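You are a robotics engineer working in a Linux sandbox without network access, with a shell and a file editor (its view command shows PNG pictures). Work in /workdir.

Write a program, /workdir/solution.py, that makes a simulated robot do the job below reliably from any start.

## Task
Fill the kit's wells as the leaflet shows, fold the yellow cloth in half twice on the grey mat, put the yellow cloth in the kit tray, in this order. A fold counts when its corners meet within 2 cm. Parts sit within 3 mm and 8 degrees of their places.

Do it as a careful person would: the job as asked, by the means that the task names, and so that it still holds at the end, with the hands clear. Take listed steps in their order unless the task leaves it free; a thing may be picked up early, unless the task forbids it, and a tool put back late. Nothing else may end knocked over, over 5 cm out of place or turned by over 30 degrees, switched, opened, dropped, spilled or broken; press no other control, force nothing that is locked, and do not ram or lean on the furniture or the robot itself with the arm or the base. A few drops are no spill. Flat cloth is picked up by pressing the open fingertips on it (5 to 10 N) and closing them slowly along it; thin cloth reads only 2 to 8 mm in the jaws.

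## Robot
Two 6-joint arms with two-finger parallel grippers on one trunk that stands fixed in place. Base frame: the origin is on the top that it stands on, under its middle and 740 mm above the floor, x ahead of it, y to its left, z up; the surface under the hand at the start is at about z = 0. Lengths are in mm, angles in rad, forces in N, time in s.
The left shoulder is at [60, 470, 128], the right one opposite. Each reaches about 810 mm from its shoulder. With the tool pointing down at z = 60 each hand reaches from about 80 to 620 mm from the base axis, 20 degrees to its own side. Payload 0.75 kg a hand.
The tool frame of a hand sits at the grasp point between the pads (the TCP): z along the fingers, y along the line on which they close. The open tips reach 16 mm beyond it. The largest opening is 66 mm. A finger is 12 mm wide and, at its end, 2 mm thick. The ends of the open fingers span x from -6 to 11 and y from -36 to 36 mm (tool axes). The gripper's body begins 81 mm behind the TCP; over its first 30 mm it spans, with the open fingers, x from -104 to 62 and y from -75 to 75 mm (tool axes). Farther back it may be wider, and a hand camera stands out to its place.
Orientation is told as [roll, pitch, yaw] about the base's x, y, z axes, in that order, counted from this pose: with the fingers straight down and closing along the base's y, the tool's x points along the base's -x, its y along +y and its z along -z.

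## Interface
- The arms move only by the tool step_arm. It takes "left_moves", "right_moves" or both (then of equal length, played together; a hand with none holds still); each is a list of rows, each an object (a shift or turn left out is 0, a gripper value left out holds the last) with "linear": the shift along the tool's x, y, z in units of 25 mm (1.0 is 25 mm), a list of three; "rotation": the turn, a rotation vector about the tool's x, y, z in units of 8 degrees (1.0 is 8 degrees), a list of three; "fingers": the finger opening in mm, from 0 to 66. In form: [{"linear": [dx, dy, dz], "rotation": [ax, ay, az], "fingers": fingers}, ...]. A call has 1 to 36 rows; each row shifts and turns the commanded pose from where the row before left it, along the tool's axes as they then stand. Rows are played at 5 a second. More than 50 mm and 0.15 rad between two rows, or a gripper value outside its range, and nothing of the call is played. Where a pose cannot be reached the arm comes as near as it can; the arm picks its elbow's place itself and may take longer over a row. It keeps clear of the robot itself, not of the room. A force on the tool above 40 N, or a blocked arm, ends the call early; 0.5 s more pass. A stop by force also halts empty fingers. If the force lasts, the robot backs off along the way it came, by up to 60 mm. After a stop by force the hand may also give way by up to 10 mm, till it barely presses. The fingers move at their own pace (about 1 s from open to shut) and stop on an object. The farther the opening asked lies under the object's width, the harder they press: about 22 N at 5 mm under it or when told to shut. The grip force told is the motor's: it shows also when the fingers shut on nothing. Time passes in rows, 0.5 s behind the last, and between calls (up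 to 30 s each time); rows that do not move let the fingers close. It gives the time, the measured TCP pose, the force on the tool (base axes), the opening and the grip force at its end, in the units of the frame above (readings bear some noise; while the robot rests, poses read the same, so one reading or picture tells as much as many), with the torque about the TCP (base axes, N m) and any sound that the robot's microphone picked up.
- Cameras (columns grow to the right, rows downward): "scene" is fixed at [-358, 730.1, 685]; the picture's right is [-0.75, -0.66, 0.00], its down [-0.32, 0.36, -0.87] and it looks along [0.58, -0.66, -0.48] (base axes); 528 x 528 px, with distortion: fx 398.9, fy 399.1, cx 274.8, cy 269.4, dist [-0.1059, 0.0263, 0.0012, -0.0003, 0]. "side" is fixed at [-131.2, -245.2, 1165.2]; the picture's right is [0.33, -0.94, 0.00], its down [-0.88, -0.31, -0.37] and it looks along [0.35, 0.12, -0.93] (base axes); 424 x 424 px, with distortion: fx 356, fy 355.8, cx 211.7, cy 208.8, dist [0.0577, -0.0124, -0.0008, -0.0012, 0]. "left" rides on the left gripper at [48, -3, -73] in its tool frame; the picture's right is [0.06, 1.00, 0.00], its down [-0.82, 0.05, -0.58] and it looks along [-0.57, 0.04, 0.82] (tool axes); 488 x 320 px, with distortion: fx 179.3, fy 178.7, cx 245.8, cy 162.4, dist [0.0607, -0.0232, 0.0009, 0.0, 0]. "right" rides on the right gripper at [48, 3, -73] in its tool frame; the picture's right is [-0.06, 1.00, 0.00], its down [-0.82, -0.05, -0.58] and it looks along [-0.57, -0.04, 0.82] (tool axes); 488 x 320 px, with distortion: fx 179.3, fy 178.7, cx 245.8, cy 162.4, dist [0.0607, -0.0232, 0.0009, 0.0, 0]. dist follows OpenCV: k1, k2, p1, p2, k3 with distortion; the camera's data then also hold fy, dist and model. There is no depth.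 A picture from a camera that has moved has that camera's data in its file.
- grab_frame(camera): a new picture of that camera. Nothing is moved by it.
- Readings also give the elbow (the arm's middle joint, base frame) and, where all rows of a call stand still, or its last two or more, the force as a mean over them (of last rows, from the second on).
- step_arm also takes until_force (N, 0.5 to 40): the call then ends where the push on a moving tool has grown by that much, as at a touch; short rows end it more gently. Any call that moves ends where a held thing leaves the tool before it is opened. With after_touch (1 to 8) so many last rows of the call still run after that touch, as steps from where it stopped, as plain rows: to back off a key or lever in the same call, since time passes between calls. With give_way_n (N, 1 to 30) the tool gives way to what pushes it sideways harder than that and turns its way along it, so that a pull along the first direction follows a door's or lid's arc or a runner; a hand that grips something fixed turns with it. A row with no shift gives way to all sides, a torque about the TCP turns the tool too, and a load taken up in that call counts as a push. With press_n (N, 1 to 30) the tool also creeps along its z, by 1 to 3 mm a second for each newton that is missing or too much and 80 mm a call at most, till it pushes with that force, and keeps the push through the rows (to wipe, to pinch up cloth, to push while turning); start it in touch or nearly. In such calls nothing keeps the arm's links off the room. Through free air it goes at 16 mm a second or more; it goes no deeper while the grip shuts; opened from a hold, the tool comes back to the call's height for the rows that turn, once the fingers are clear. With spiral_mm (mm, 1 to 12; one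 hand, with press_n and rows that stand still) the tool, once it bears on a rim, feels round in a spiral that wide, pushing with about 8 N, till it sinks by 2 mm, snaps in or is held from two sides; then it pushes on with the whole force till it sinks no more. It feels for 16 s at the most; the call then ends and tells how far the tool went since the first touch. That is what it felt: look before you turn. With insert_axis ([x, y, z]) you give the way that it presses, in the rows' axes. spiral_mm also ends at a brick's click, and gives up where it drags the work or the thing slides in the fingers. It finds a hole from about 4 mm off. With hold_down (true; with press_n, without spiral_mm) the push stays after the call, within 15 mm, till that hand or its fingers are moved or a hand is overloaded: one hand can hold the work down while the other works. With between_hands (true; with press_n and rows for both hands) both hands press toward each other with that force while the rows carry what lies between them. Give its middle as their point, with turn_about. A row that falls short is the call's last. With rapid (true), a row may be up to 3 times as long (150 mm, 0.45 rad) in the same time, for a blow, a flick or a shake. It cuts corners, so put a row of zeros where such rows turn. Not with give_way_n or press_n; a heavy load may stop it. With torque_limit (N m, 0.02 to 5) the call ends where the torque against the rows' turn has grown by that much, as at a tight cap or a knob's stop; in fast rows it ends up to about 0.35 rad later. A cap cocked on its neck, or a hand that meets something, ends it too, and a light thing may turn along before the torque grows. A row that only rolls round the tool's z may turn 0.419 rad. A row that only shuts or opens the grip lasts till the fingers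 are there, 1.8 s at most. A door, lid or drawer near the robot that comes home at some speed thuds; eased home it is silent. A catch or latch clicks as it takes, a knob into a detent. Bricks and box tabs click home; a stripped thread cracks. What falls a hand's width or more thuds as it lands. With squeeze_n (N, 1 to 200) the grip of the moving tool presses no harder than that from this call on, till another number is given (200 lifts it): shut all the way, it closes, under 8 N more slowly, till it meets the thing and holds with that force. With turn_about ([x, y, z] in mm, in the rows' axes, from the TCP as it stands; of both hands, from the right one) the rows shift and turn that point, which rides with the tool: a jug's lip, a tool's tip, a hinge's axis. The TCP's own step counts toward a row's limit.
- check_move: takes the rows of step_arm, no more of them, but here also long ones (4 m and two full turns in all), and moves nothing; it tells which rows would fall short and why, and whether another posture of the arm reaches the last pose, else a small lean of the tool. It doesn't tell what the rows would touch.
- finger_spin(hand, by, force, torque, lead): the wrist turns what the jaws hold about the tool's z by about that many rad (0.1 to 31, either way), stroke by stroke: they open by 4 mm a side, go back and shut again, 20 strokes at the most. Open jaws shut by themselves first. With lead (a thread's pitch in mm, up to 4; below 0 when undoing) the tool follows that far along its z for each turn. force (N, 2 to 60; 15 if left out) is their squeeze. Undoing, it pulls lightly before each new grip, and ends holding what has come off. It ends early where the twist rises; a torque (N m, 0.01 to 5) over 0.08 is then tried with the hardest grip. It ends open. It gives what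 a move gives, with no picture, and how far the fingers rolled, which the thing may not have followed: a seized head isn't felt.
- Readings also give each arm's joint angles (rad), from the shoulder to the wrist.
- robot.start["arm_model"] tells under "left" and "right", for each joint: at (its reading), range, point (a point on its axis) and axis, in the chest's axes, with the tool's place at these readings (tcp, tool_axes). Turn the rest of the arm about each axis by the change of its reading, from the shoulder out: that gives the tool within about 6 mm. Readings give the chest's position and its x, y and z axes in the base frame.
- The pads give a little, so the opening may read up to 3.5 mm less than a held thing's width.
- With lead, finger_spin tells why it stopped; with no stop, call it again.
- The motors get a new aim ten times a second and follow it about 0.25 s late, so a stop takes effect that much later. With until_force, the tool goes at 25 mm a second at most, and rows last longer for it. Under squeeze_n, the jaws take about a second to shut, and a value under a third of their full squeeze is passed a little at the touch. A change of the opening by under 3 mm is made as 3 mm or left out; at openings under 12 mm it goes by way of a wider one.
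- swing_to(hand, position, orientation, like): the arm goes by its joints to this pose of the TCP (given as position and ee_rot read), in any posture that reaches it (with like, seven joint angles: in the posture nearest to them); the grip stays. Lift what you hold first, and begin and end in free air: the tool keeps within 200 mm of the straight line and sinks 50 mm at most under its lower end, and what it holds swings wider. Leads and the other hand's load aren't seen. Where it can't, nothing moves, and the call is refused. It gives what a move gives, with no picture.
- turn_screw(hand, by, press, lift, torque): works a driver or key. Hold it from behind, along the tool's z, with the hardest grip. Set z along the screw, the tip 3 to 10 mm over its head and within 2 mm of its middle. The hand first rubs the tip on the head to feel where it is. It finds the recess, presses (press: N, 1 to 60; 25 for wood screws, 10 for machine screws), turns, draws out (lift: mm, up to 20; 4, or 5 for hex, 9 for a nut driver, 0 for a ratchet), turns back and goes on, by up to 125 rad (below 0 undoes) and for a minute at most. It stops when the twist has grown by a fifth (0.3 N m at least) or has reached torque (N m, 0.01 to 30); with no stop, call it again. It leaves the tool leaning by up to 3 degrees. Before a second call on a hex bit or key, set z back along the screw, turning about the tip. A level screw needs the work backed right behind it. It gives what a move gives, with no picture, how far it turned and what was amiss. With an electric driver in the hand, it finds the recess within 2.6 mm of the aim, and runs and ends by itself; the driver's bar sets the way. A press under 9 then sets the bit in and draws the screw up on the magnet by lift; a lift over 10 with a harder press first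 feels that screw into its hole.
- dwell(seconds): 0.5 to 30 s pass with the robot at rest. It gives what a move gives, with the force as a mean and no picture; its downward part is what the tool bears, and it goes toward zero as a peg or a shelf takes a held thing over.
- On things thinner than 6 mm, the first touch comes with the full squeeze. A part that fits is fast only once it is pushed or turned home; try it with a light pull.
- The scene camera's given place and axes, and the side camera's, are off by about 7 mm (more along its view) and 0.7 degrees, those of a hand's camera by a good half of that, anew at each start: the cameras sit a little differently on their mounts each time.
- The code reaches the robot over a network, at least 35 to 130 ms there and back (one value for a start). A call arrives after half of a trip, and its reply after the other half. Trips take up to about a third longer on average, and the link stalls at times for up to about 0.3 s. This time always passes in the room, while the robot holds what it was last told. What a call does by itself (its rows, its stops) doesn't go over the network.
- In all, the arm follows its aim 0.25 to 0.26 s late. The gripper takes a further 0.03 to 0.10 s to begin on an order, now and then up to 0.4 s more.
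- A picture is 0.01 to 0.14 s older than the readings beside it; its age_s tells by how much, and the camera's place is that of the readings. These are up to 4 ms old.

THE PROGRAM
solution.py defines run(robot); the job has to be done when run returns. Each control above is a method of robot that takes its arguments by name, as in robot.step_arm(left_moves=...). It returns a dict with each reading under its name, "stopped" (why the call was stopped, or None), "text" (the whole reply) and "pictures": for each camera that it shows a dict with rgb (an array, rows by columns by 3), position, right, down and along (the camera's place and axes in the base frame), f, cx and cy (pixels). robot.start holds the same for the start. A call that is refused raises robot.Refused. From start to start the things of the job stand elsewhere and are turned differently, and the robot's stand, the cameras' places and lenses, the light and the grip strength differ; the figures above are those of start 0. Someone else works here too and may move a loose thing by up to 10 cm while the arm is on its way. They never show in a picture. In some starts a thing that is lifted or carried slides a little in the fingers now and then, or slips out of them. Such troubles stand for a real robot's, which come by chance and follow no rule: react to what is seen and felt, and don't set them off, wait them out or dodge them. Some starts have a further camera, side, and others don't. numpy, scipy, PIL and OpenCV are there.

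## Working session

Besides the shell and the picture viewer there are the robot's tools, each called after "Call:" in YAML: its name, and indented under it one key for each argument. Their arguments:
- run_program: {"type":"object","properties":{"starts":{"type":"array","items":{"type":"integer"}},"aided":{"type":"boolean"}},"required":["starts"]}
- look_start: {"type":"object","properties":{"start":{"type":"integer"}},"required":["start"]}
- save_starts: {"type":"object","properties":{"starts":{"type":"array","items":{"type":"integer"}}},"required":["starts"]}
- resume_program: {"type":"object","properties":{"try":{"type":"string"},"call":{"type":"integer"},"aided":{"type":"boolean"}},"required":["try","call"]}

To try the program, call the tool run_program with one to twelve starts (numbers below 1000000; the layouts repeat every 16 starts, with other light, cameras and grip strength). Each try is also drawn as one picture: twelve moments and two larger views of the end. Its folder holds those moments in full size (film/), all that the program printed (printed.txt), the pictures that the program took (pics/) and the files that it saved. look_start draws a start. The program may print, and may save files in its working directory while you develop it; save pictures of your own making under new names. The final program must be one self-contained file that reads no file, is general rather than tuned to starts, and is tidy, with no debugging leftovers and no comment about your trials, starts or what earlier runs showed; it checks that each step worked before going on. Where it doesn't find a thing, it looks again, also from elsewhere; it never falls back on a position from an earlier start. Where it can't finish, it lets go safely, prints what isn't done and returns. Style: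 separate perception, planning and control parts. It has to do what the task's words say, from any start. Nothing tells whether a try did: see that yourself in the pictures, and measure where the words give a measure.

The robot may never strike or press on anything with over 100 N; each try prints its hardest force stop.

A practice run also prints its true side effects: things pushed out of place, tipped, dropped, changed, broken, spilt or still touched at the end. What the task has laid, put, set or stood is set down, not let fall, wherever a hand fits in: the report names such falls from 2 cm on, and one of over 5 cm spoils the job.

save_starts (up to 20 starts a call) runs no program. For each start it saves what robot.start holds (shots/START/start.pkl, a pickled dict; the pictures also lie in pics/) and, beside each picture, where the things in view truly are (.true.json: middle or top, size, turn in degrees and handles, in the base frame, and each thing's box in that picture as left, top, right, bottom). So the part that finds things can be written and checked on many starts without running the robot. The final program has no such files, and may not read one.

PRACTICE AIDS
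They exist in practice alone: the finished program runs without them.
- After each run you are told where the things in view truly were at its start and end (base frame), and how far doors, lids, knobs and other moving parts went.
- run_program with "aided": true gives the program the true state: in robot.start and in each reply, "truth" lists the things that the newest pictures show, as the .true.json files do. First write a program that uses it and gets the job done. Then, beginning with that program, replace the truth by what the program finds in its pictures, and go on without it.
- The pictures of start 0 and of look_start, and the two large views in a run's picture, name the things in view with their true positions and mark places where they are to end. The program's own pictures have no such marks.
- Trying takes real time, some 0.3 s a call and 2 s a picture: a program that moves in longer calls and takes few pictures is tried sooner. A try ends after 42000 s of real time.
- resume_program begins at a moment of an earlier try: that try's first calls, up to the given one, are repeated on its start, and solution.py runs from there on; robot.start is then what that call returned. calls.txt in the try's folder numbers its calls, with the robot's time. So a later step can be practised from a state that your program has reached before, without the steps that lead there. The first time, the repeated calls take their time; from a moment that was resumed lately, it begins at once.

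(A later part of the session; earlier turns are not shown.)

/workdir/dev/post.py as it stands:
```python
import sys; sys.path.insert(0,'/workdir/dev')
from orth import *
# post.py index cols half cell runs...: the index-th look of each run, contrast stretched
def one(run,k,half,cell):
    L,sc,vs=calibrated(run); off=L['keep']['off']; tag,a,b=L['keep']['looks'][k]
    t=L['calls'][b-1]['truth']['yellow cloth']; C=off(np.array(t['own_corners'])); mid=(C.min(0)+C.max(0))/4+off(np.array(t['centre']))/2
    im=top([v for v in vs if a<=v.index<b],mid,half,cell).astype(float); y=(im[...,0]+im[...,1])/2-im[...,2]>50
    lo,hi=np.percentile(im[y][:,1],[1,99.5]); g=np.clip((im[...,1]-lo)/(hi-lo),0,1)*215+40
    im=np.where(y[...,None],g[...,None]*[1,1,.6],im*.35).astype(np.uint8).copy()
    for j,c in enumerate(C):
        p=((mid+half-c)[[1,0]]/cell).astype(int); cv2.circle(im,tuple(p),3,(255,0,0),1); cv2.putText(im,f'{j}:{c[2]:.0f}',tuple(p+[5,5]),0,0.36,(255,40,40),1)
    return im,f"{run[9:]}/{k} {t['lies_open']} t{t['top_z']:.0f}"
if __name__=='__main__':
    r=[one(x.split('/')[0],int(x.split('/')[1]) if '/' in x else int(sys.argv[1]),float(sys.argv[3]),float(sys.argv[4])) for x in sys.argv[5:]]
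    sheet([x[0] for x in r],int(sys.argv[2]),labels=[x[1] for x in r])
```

```bash
cd /workdir && cat dev/an.py dev/orth.py | head -80; ls runs/039_start140 runs/039_start140/film | head -40; python3 dev/post.py -1 4 110 0.6 038_start139 039_start140 039_start142 039_start147 039_start144 039_start146 039_start148 039_start150
```

```text
import sys,pickle,glob
sys.path.insert(0,'/workdir/dev')
import numpy as np, cv2
from prog import *
import prog as P
np.set_printoptions(precision=1,suppress=True,linewidth=200)
def load(run):
    f=open(glob.glob(f'/workdir/runs/{run}*/log.pkl')[0] if 'start' not in run else f'/workdir/runs/{run}/log.pkl','rb'); L=dict(calls=[])
    while True:
        try: x=pickle.load(f)
        except (EOFError,pickle.UnpicklingError): break
        L.update(x) if 'keep' in x else L['calls'].append(x)
    if 'first' in L.get('keep',{}): L['calls'][0]=L['keep']['first']
    return L
def sheet(ims,cols,path='/tmp/s.png',scale=1,labels=None):
    ims=[np.clip(i,0,255).astype(np.uint8) for i in ims]
    ims=[np.dstack([i]*3) if i.ndim==2 else i for i in ims]
    if scale!=1: ims=[cv2.resize(i,None,fx=scale,fy=scale,interpolation=cv2.INTER_CUBIC if scale>1 else cv2.INTER_AREA) for i in ims]
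    h=max(i.shape[0] for i in ims); w=max(i.shape[1] for i in ims); rows=-(-len(ims)//cols)
    S=np.zeros((rows*h,cols*w,3),np.uint8)
    for k,i in enumerate(ims):
        i=i.copy()
        if labels: cv2.putText(i,str(labels[k]),(3,14),0,0.45,(255,0,255),1)
        S[k//cols*h:k//cols*h+i.shape[0],k%cols*w:k%cols*w+i.shape[1]]=i
    cv2.imwrite(path,S[...,::-1])
def dots(im,px,col=(255,0,0),s=1,r=1):
    for p in np.reshape(px,(-1,2)):
        if abs(p).max()<5000: cv2.circle(im,tuple(int(round(v*16)) for v in ((p+.5)*s-.5)),int(r*16),col,-1,cv2.LINE_AA,4)
def big(v,s): return cv2.resize(np.clip(v.rgb,0,255).astype(np.uint8),None,fx=s,fy=s,interpolation=cv2.INTER_CUBIC)
def grabs(L,cam=None):
    return [(i,c) for i,c in enumerate(L['calls']) if c['name']=='grab_frame' and (cam is None or c['kw']['camera']==cam)]
def rebuild(L,upto=None):
    """driver + hand views from a log"""
    class R: start=L['calls'][0]['reply']
    d=Driver(R()); views=[]; mounts={'left':[],'right':[]}
    for i,c in enumerate(L['calls'][:upto]):
        if c['name']=='grab_frame':
            cam=c['kw']['camera']; v=View(c['reply']['pictures'][cam]); v.index=i; v.truth=c['truth']
            if cam in d.hands:
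                h=d.hands[cam]; v.hand=cam; v.gap=h.gap; mounts[cam].append(h.read.inverse()*v.read_pose); views.append(v)
        elif 'left_position' in c['reply']: d.take(c['reply'])
    for n,a in d.arms.items():
        if mounts[n]: a.mount=Pose(np.mean([m.p for m in mounts[n]],0),Rotation.from_matrix([m.R for m in mounts[n]]).mean().as_matrix())
    for v in views: a=d.arms[v.hand]; v.joints=a.read_joints(v.read_pose*a.mount.inverse())
    return d,views
def calibrated(run):
    """log, scene, all hand views with calibrated poses"""
    L=load(run); d,views=rebuild(L); arms=L['keep']['arms']
    for v in views:
        a=arms[v.hand]; v.joints=a.read_joints(v.read_pose*a.mount.inverse()); v.pose=a.true_pose(v.joints)*a.true_mount(); v.hide_fingers(a.true_mount())
    return L,L['keep']['scene'],views
import sys; sys.path.insert(0,'/workdir/dev')
from an import *
def top(views,mid,half,cell,z=4):
    ax=np.arange(half,-half,-cell); G=grid(mid[0]+ax,mid[1]+ax,[z]); acc=np.zeros((len(G),3)); W=np.zeros(len(G))
    for v in views:
        px=v.project(G); c,seen=v.lookup(v.rgb,px); d=G-v.pose.p
        w=seen*(abs(d[:,2])/norm(d)**2*400)**30; acc+=c*w[:,None]; W+=w
    return (acc/np.maximum(W,1e-60)[:,None]).reshape(len(ax),len(ax),3).astype(np.uint8).copy()
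def tops(run,pat,half=175,cell=1.0):
    L,sc,vs=calibrated(run); off=L['keep']['off']
    for tag,a,b in L['keep'].get('looks',[]):
        if __import__('re').search(pat,tag):
            t=L['calls'][b-1]['truth']['yellow cloth']; C=off(np.array(t['own_corners'])); mid=off(np.array(t['centre']))
            im=top([v for v in vs if a<=v.index<b],mid,half,cell)
            for k,c in enumerate(C):
                p=((mid+half-c)[[1,0]]/cell).astype(int); cv2.circle(im,tuple(p),3,(255,0,0),1); cv2.putText(im,f'{k}:{c[2]:.0f}',tuple(p+[5,5]),0,0.36,(200,0,0),1)
            yield im,f"{run[9:]} {tag} {b} {t['lies_open']} t{t['top_z']:.0f}"
if __name__=='__main__':
    r=[x for run in sys.argv[5:] for x in tops(run,sys.argv[1],float(sys.argv[3]),float(sys.argv[4]))]
    sheet([x[0] for x in r],int(sys.argv[2]),labels=[x[1] for x in r])
runs/039_start140:
calls.txt
film
film.png
log.pkl
log.txt
pics
printed.txt
prog_used.py
solution.py

runs/039_start140/film:
00_0s.png
01_23s.png
02_64s.png
03_102s.png
04_132s.png
05_165s.png
06_208s.png
07_260s.png
08_326s.png
09_459s.png
10_470s.png
11_528s.png
```

View /tmp/s.png

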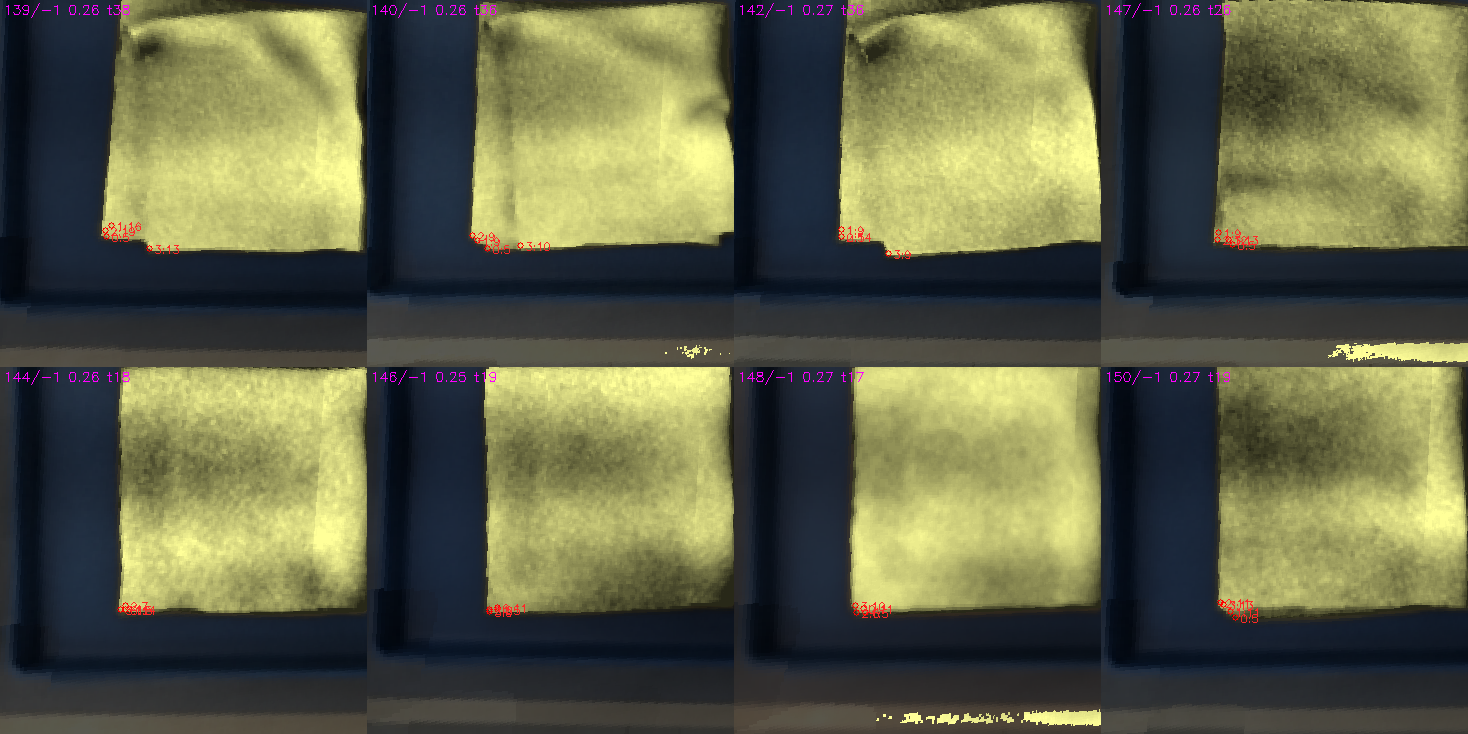

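```bash
cd /workdir && mkdir -p old/039 && cp src/*.py old/039/ && cat dev/ed.py dev/dry.py dev/mock.py && sed -n 1,254p src/10_geometry.py | grep -n -E "^def |^class |^[A-Z_]+ =" && cat src/50_paths.py | sed -n 1,110p && grep -n "def check_tray" -A22 src/82_kit.py
```

```text
def sub(f,a,b):
    f='/workdir/src/'+f if '/' not in f else f
    s=open(f).read(); assert s.count(a)==1,(f,a,s.count(a)); open(f,'w').write(s.replace(a,b))
def block(f,start,end,new):
    f='/workdir/src/'+f if '/' not in f else f
    s=open(f).read(); a=s.index(start); b=s.index(end,a+1) if end else len(s); open(f,'w').write(s[:a]+new+s[b:])
"""dry.py LAYOUT..: the cloth's whole course with made-up outlines, on the kinematic mock"""
import sys; sys.path.insert(0,'/workdir/dev')
from mock import *
import time
np.set_printoptions(precision=1,suppress=True,linewidth=200)
P.LOG=lambda *a: a[0] in ('touch','pinched','landed','slid','PULL') or print('   ',*[str(x).replace('array','') for x in a])
S=pickle.load(open('/workdir/dev/scenes.pkl','rb'))
for k in map(int,sys.argv[1:]):
    arms,sc=S[k]; sc.parts={p:sc.tray*p.well for p in PARTS}; sc.seated=list(PARTS); m=Mock(pickle.load(open(f'/workdir/shots/{k}/start.pkl','rb'))); d=Driver(m); t=time.time()
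    for n,h in d.hands.items(): h.arm=d.arms[n]=arms[n]
    d.move(PARKS); c=Cloth(d,sc,None); sq=c.planner.square; flat=outline_of(sq*Pose([-25,-20,0])*placed(0,0,.3),148,148)
    strip=outline_of(STRIP_PLACES[0]*Pose(-54*X),74,148); packet=outline_of(PACKET_PLACES[0]*Pose(-60*X),72,74)
    nxt=[outline_of(sq*Pose([-75,-70,0]),70,70),outline_of(sq*Pose([0,50,0]),140,110),outline_of(sq*Pose([-15,0,0]),125,148),outline_of(sq*Pose([-15,30,0]),130,148),flat,
         strip,outline_of(PACKET_PLACES[0]*Pose(-60*X),90,74),outline_of(sq*placed(0,0,.8),180,70),flat,outline_of(STRIP_PLACES[0]*Pose([-154,150,0]),74,148),strip,packet,outline_of(sc.tray*Pose(-32*X),74,74)]
    c.outline=nxt[0]
    def look(spot):
        name="right" if spot[1] < -100 else "left"; c.grips.park(OTHER[name])
        for pose in cloth_lookouts(d.arms[name],spot,(150,90,70)[c.folds]): d.swing(sc,name,pose,66)
        c.outline=nxt.pop(0)
    c.look=look; worst={}
    def snap(tag):
        worst[tag]=round(float(room_beside(d.hands['left'].surfaces,d.hands['right'].surfaces,40)),1)
    P.SNAP=snap; hover0=Grips.hover
    def hover(g,sw,h): hover0(g,sw,h); snap('hover%d'%len(worst))
    Grips.hover=hover
    c.fold_twice(); c.stow(); d.retire(); Grips.hover=hover0; print(k,len(nxt),m.t,time.time()-t,{a:b for a,b in worst.items() if b<40})
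"""kinematic stand-in for the robot, to find exceptions without a sim"""
import sys,pickle,copy; sys.path.insert(0,'/workdir/dev')
import numpy as np
import prog as P
from prog import *
class Mock:
    class Refused(Exception): pass
    def __init__(s,start):
        s.start=start; s.t=0; s.pose={}; s.gap={}; s.mount={}
        for n in ('left','right'):
            r,p,y=start[n+'_ee_rot']; s.pose[n]=tool_pose(start[n+'_position'],y,p,r); s.gap[n]=66.; s.mount[n]=s.pose[n].inverse()*View(start['pictures'][n]).read_pose
    def reply(s):
        d=dict(time=s.t,stopped=None,text='')
        for n,p in s.pose.items():
            d.update({n+'_position':p.p.tolist(),n+'_ee_rot':Rotation.from_matrix(p.R@POINTING_DOWN).as_euler('xyz').tolist(),n+'_finger_gap':max(s.gap[n],5.),n+'_wrist_force':[0,0,0],n+'_gripper_force':30*(s.gap[n]<5)})
        return d
    def step_arm(s,**kw):
        for n in s.pose:
            rows=kw.get(n+'_moves',[]); assert len(rows)<=36
            for row in rows:
                l,a=np.array(row.get('linear',[0,0,0.]))*25,np.array(row.get('rotation',[0,0,0.]))*8*DEG; assert norm(l)<=50 and norm(a)<=.15
                s.pose[n]=s.pose[n]*Pose(l,rotation(a)); s.gap[n]=row.get('fingers',s.gap[n])
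        s.t+=.5+.2*max(len(kw.get(n+'_moves',[])) for n in s.pose); return s.reply()
    def swing_to(s,hand,position,orientation): s.pose[hand]=tool_pose(position,*orientation[::-1]); return s.reply()
    def dwell(s,seconds): return s.reply()
    def grab_frame(s,camera):
        pic=dict(s.start['pictures'][camera])
        if camera in s.pose:
            c=s.pose[camera]*s.mount[camera]; pic.update(position=c.p.tolist(),right=c.R[:,0].tolist(),down=c.R[:,1].tolist(),along=c.R[:,2].tolist())
        return dict(s.reply(),pictures={camera:pic})
def outline_of(pose,hx,hy):
    o=Outline.__new__(Outline); o.origin=at_height(pose.p,1.5)-[400,400,0]; tips=pose([[-hx,-hy,0],[hx,-hy,0],[hx,hy,0],[-hx,hy,0]])
    o.mask=cv2.fillPoly(np.zeros((800,800),np.uint8),[np.int32(np.rint((tips-o.origin)[:,:2]))],1); c=cv2.findContours(o.mask,cv2.RETR_EXTERNAL,cv2.CHAIN_APPROX_NONE)[0][0]
    o.area=cv2.contourArea(c); o.centre=pose.p; o.points=o.origin*[1,1,0]+o.evened(c[::-1,0]); o.sure=np.ones(len(o.points),bool); o.has_moved=lambda v: False
    return o
23:DEG = np.pi / 180
24:POINTING_DOWN = np.diag([-1.0, 1.0, -1.0])
27:class Unfinished(Exception):
31:class Hindered(Unfinished):
35:def rotation(vector):
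39:def rotation_vector(matrix):
43:def norm(vectors):
47:def unit(vectors):
52:def wrap(angle):
56:def heading(angle):
61:def bearing(vector):
65:def at_height(point, z):
69:def grid(*axes):
73:class Pose:
105:def placed(x, y, yaw):
110:def tool_pose(position, yaw, pitch=0.0, roll=0.0):
115:def robust_fit(residuals, start, prior, spread, scale, rounds=5):
127:class Arm:
222:FINGER_SECTIONS = [(16, -1, 9, 2), (-10, -10, 17, 12), (-40, -20, 34, 24), (-70, -20, 30, 24)]
224:FINGER_PIECES = np.array([[(9.3, 0, 16.3), (-1, 0, 16.3), (9.3, 2, 16.3), (15, 11, -10), (17.5, 17, -27), (-25, 5, -60), (0, 30, -55)],
226:TIP = np.array([4.0, 0.0, 16.0])
227:PAD = np.array([4.0, 0.0, 10.0])
228:FULL_GAP = 66.0
230:TRAY_RIM = np.array([133.4, 127.8, 30.4])
231:TRAY_FOOT = np.array([130.2, 126.1, 5.0])
232:TRAY_INSIDE = np.array([129.2, 123.5])
233:TRAY_FLOOR = 4.0
235:WELLS_X = 100.5
236:MAT_HALF = np.array([310.0, 460.0, 0.0])
237:LEAFLET_HALF = np.array([96.5, 210.0, 0.0])
238:LEAFLET_HEIGHT = 265.0
239:CLOTH_SIDE = 300.0
242:def hand_points(gap):


# ======================================================================================
# Planning: paths
# ======================================================================================

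def between(arm, start, end):
    """A function that gives the poses on the straight way from start (0) to end (1), and the turn on it.

    The tool spins about its own axis the way round that the wrist allows.
    """
    swing = np.cross(start.R[:, 2], end.R[:, 2])
    swing = unit(swing) * np.arctan2(norm(swing), start.R[:, 2] @ end.R[:, 2])
    spin = rotation_vector((rotation(swing) @ start.R).T @ end.R)[2]
    first, last = arm.joints(start), arm.joints(end)
    allowed = (last[5] - first[5]) - (last[0] - first[0])
    spin += 2 * np.pi * np.round((allowed - spin) / (2 * np.pi))

    def pose(share):
        return Pose(start.p + share * (end.p - start.p), rotation(share * swing) @ start.R @ rotation(share * spin * Z))
    return pose, np.hypot(norm(swing), spin)


def nearest_on_path(poses, point):
    """The pose on the lines through these poses that lies nearest to a point."""
    options = []
    for start, end in zip(poses, poses[1:]):
        line = end.p - start.p
        share = np.clip((point - start.p) @ line / max(line @ line, 1e-9), 0, 1)
        options.append(Pose(start.p + share * line, start.R @ rotation(share * rotation_vector(start.R.T @ end.R))))
    return min(options, key=lambda pose: norm(pose.p - point))


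def joint_paths(arms, routes, speed):
    """Joint angles for each row of routes that are passed together, leg by leg, easing in and out."""
    count = max(len(route) for route in routes.values())
    routes = {name: route + route[-1:] * (count - len(route)) for name, route in routes.items()}
    legs, rows = [], []
    for index in range(count - 1):
        ways = {name: between(arms[name], *route[index:index + 2]) for name, route in routes.items()}
        length = max(norm(route[index + 1].p - route[index].p) for route in routes.values())
        legs.append({name: way[0] for name, way in ways.items()})
        rows.append(max(length / min(speed / 5, 42), max(way[1] for way in ways.values()) / 0.12, 1e-6))
    ends = np.r_[0, np.cumsum(rows)]
    pace = np.ones(int(np.ceil(ends[-1])) + (ends[-1] > 1))
    pace[[0, -1]] = 0.5
    paths = {name: [] for name in routes}
    for time in np.cumsum(pace) / pace.sum() * ends[-1]:
        index = min(np.searchsorted(ends, time) - 1, count - 2)
        for name, path in paths.items():
            path.append(arms[name].joints(legs[index][name]((time - ends[index]) / rows[index])))
    return paths


# ======================================================================================
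# Planning: keeping clear of things
# ======================================================================================

# The robot's own mast and arm feet: x, y, radius and height.
ROBOT_FOOTPRINTS = [(0, 0, 51, 42), (0, 0, 45, 120), (-18, 0, 38, 600), (60, 470, 108, 18), (60, -470, 108, 18),
                    (60, 470, 80, 200), (60, -470, 80, 200)]


def round_things(scene, points, margin, without):
    """Upright cylinders, as x, y, radius and height, that make up the robot and the parts within a margin of the points."""
    discs = list(ROBOT_FOOTPRINTS)
    for part, pose in scene.parts.items():
        if part not in without:
            lean = norm(pose.R[:2, 2])
            for z in np.linspace(part.height, 0, 9):
                radius = max(part.radius_at(z - 8 * (z > 8)), 5)
                discs.append((*pose(z * Z)[:2], radius, pose(z * Z)[2] + lean * radius))
    discs = np.array(discs, float)
    outside = np.maximum(points.min(0)[:2] - discs[:, :2], discs[:, :2] - points.max(0)[:2]).max(1)
    return discs[(outside < discs[:, 2] + margin) & (points[:, 2].min() < discs[:, 3] + margin)]


def needed_lift(scene, points, margin, without=()):
    """How far each set of points has to rise to keep a margin from all on the table."""
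    flat = points.reshape(-1, 3)
    top = np.full(len(flat), -float(margin))
    if scene.tray not in without:
        on_tray = (abs(scene.tray.inverse()(flat)[:, :2]) < TRAY_RIM[:2] + margin).all(1)
        top[on_tray] = TRAY_RIM[2]
    x, y, _ = abs(scene.leaflet.inverse()(flat)).T - (margin + 4)
    top = np.maximum(top, np.where((y < LEAFLET_HALF[1]) & (x < LEAFLET_HALF[0]), LEAFLET_HEIGHT * (1 - np.maximum(x, 0) / LEAFLET_HALF[0]), -margin))
    for x, y, radius, height in round_things(scene, flat, margin, without):
        near = (flat[:, 0] - x) ** 2 + (flat[:, 1] - y) ** 2 < (radius + margin) ** 2
        top[near] = np.maximum(top[near], height)
    return np.maximum(top + margin - flat[:, 2], 0).reshape(points.shape[:-1]).max(-1)


def room_for(scene, points, without=(), most=16.0):
    """The margin, from 0 to most, that each set of points keeps from all on the table; 0 too if it dips into the table."""
    flat = points.reshape(-1, 3)
    z = flat[:, 2]
    room = np.where(z < 0, 0, most)
    if scene.tray not in without:
        x, y, _ = local = scene.tray.inverse()(flat).T
        in_bay = np.min([TRAY_INSIDE[0] + x, FOAM_FRONT - x, TRAY_INSIDE[1] - abs(y)], 0) * (z > TRAY_FLOOR)
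        room = np.minimum(room, np.maximum((abs(local.T) - TRAY_RIM).max(1), in_bay))
    x, y, _ = abs(scene.leaflet.inverse()(flat)).T - 4
    slope = LEAFLET_HEIGHT / LEAFLET_HALF[0]
    room = np.minimum(room, np.max([y - LEAFLET_HALF[1], z - LEAFLET_HEIGHT, (z - LEAFLET_HEIGHT + slope * x) / np.hypot(1, slope)], 0))
    for x, y, radius, height in round_things(scene, flat, most, without):
        room = np.minimum(room, np.maximum(np.hypot(flat[:, 0] - x, flat[:, 1] - y) - radius, z - height))
    return np.maximum(room, 0).reshape(points.shape[:-1]).min(-1)


def room_beside(other, surfaces, most=16.0):
54:    def check_tray(self):
55-        """Looks whether the tray is where it was, and else finds it anew."""
56-        self.travel(PARKS["right"], FULL_GAP)
57-        views, known = [self.driver.look("right")], self.scene.tray
58-        tray = fit_tray([without_parts(views[0], self.scene)], known)
59-        if tray and norm(tray.p - known.p) < 4:
60-            return
61-        self.driver.swing(self.scene, "left", PARKS["left"], FULL_GAP)
62-        for spots in ([known.p], SEARCH_SPOTS[:3], SEARCH_SPOTS[3:]):
63-            views += self.look_round(spots, FULL_GAP)
64-            guess = find_tray(views)
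65-            tray = fit_tray(sorted(views, key=lambda view: norm(view.pose.p - guess.p))[:3], guess, spread=15)
66-            if tray:
67-                self.scene.set_tray(tray)
68-                return self.travel(PARKS["right"], FULL_GAP)
69-        raise Unfinished("the tray can't be found")
70-
71-    def aim_at(self, part, grasp):
72-        """Looks at the part, and gives the grasp moved to where it stands; None if it is gone."""
73-        pose = fit_resting_part([self.driver.look("right")], part, self.scene.parts[part])
74-        if pose is None:
75-            return None
76-        shift, self.scene.parts[part] = pose.p - self.scene.parts[part].p, pose
```

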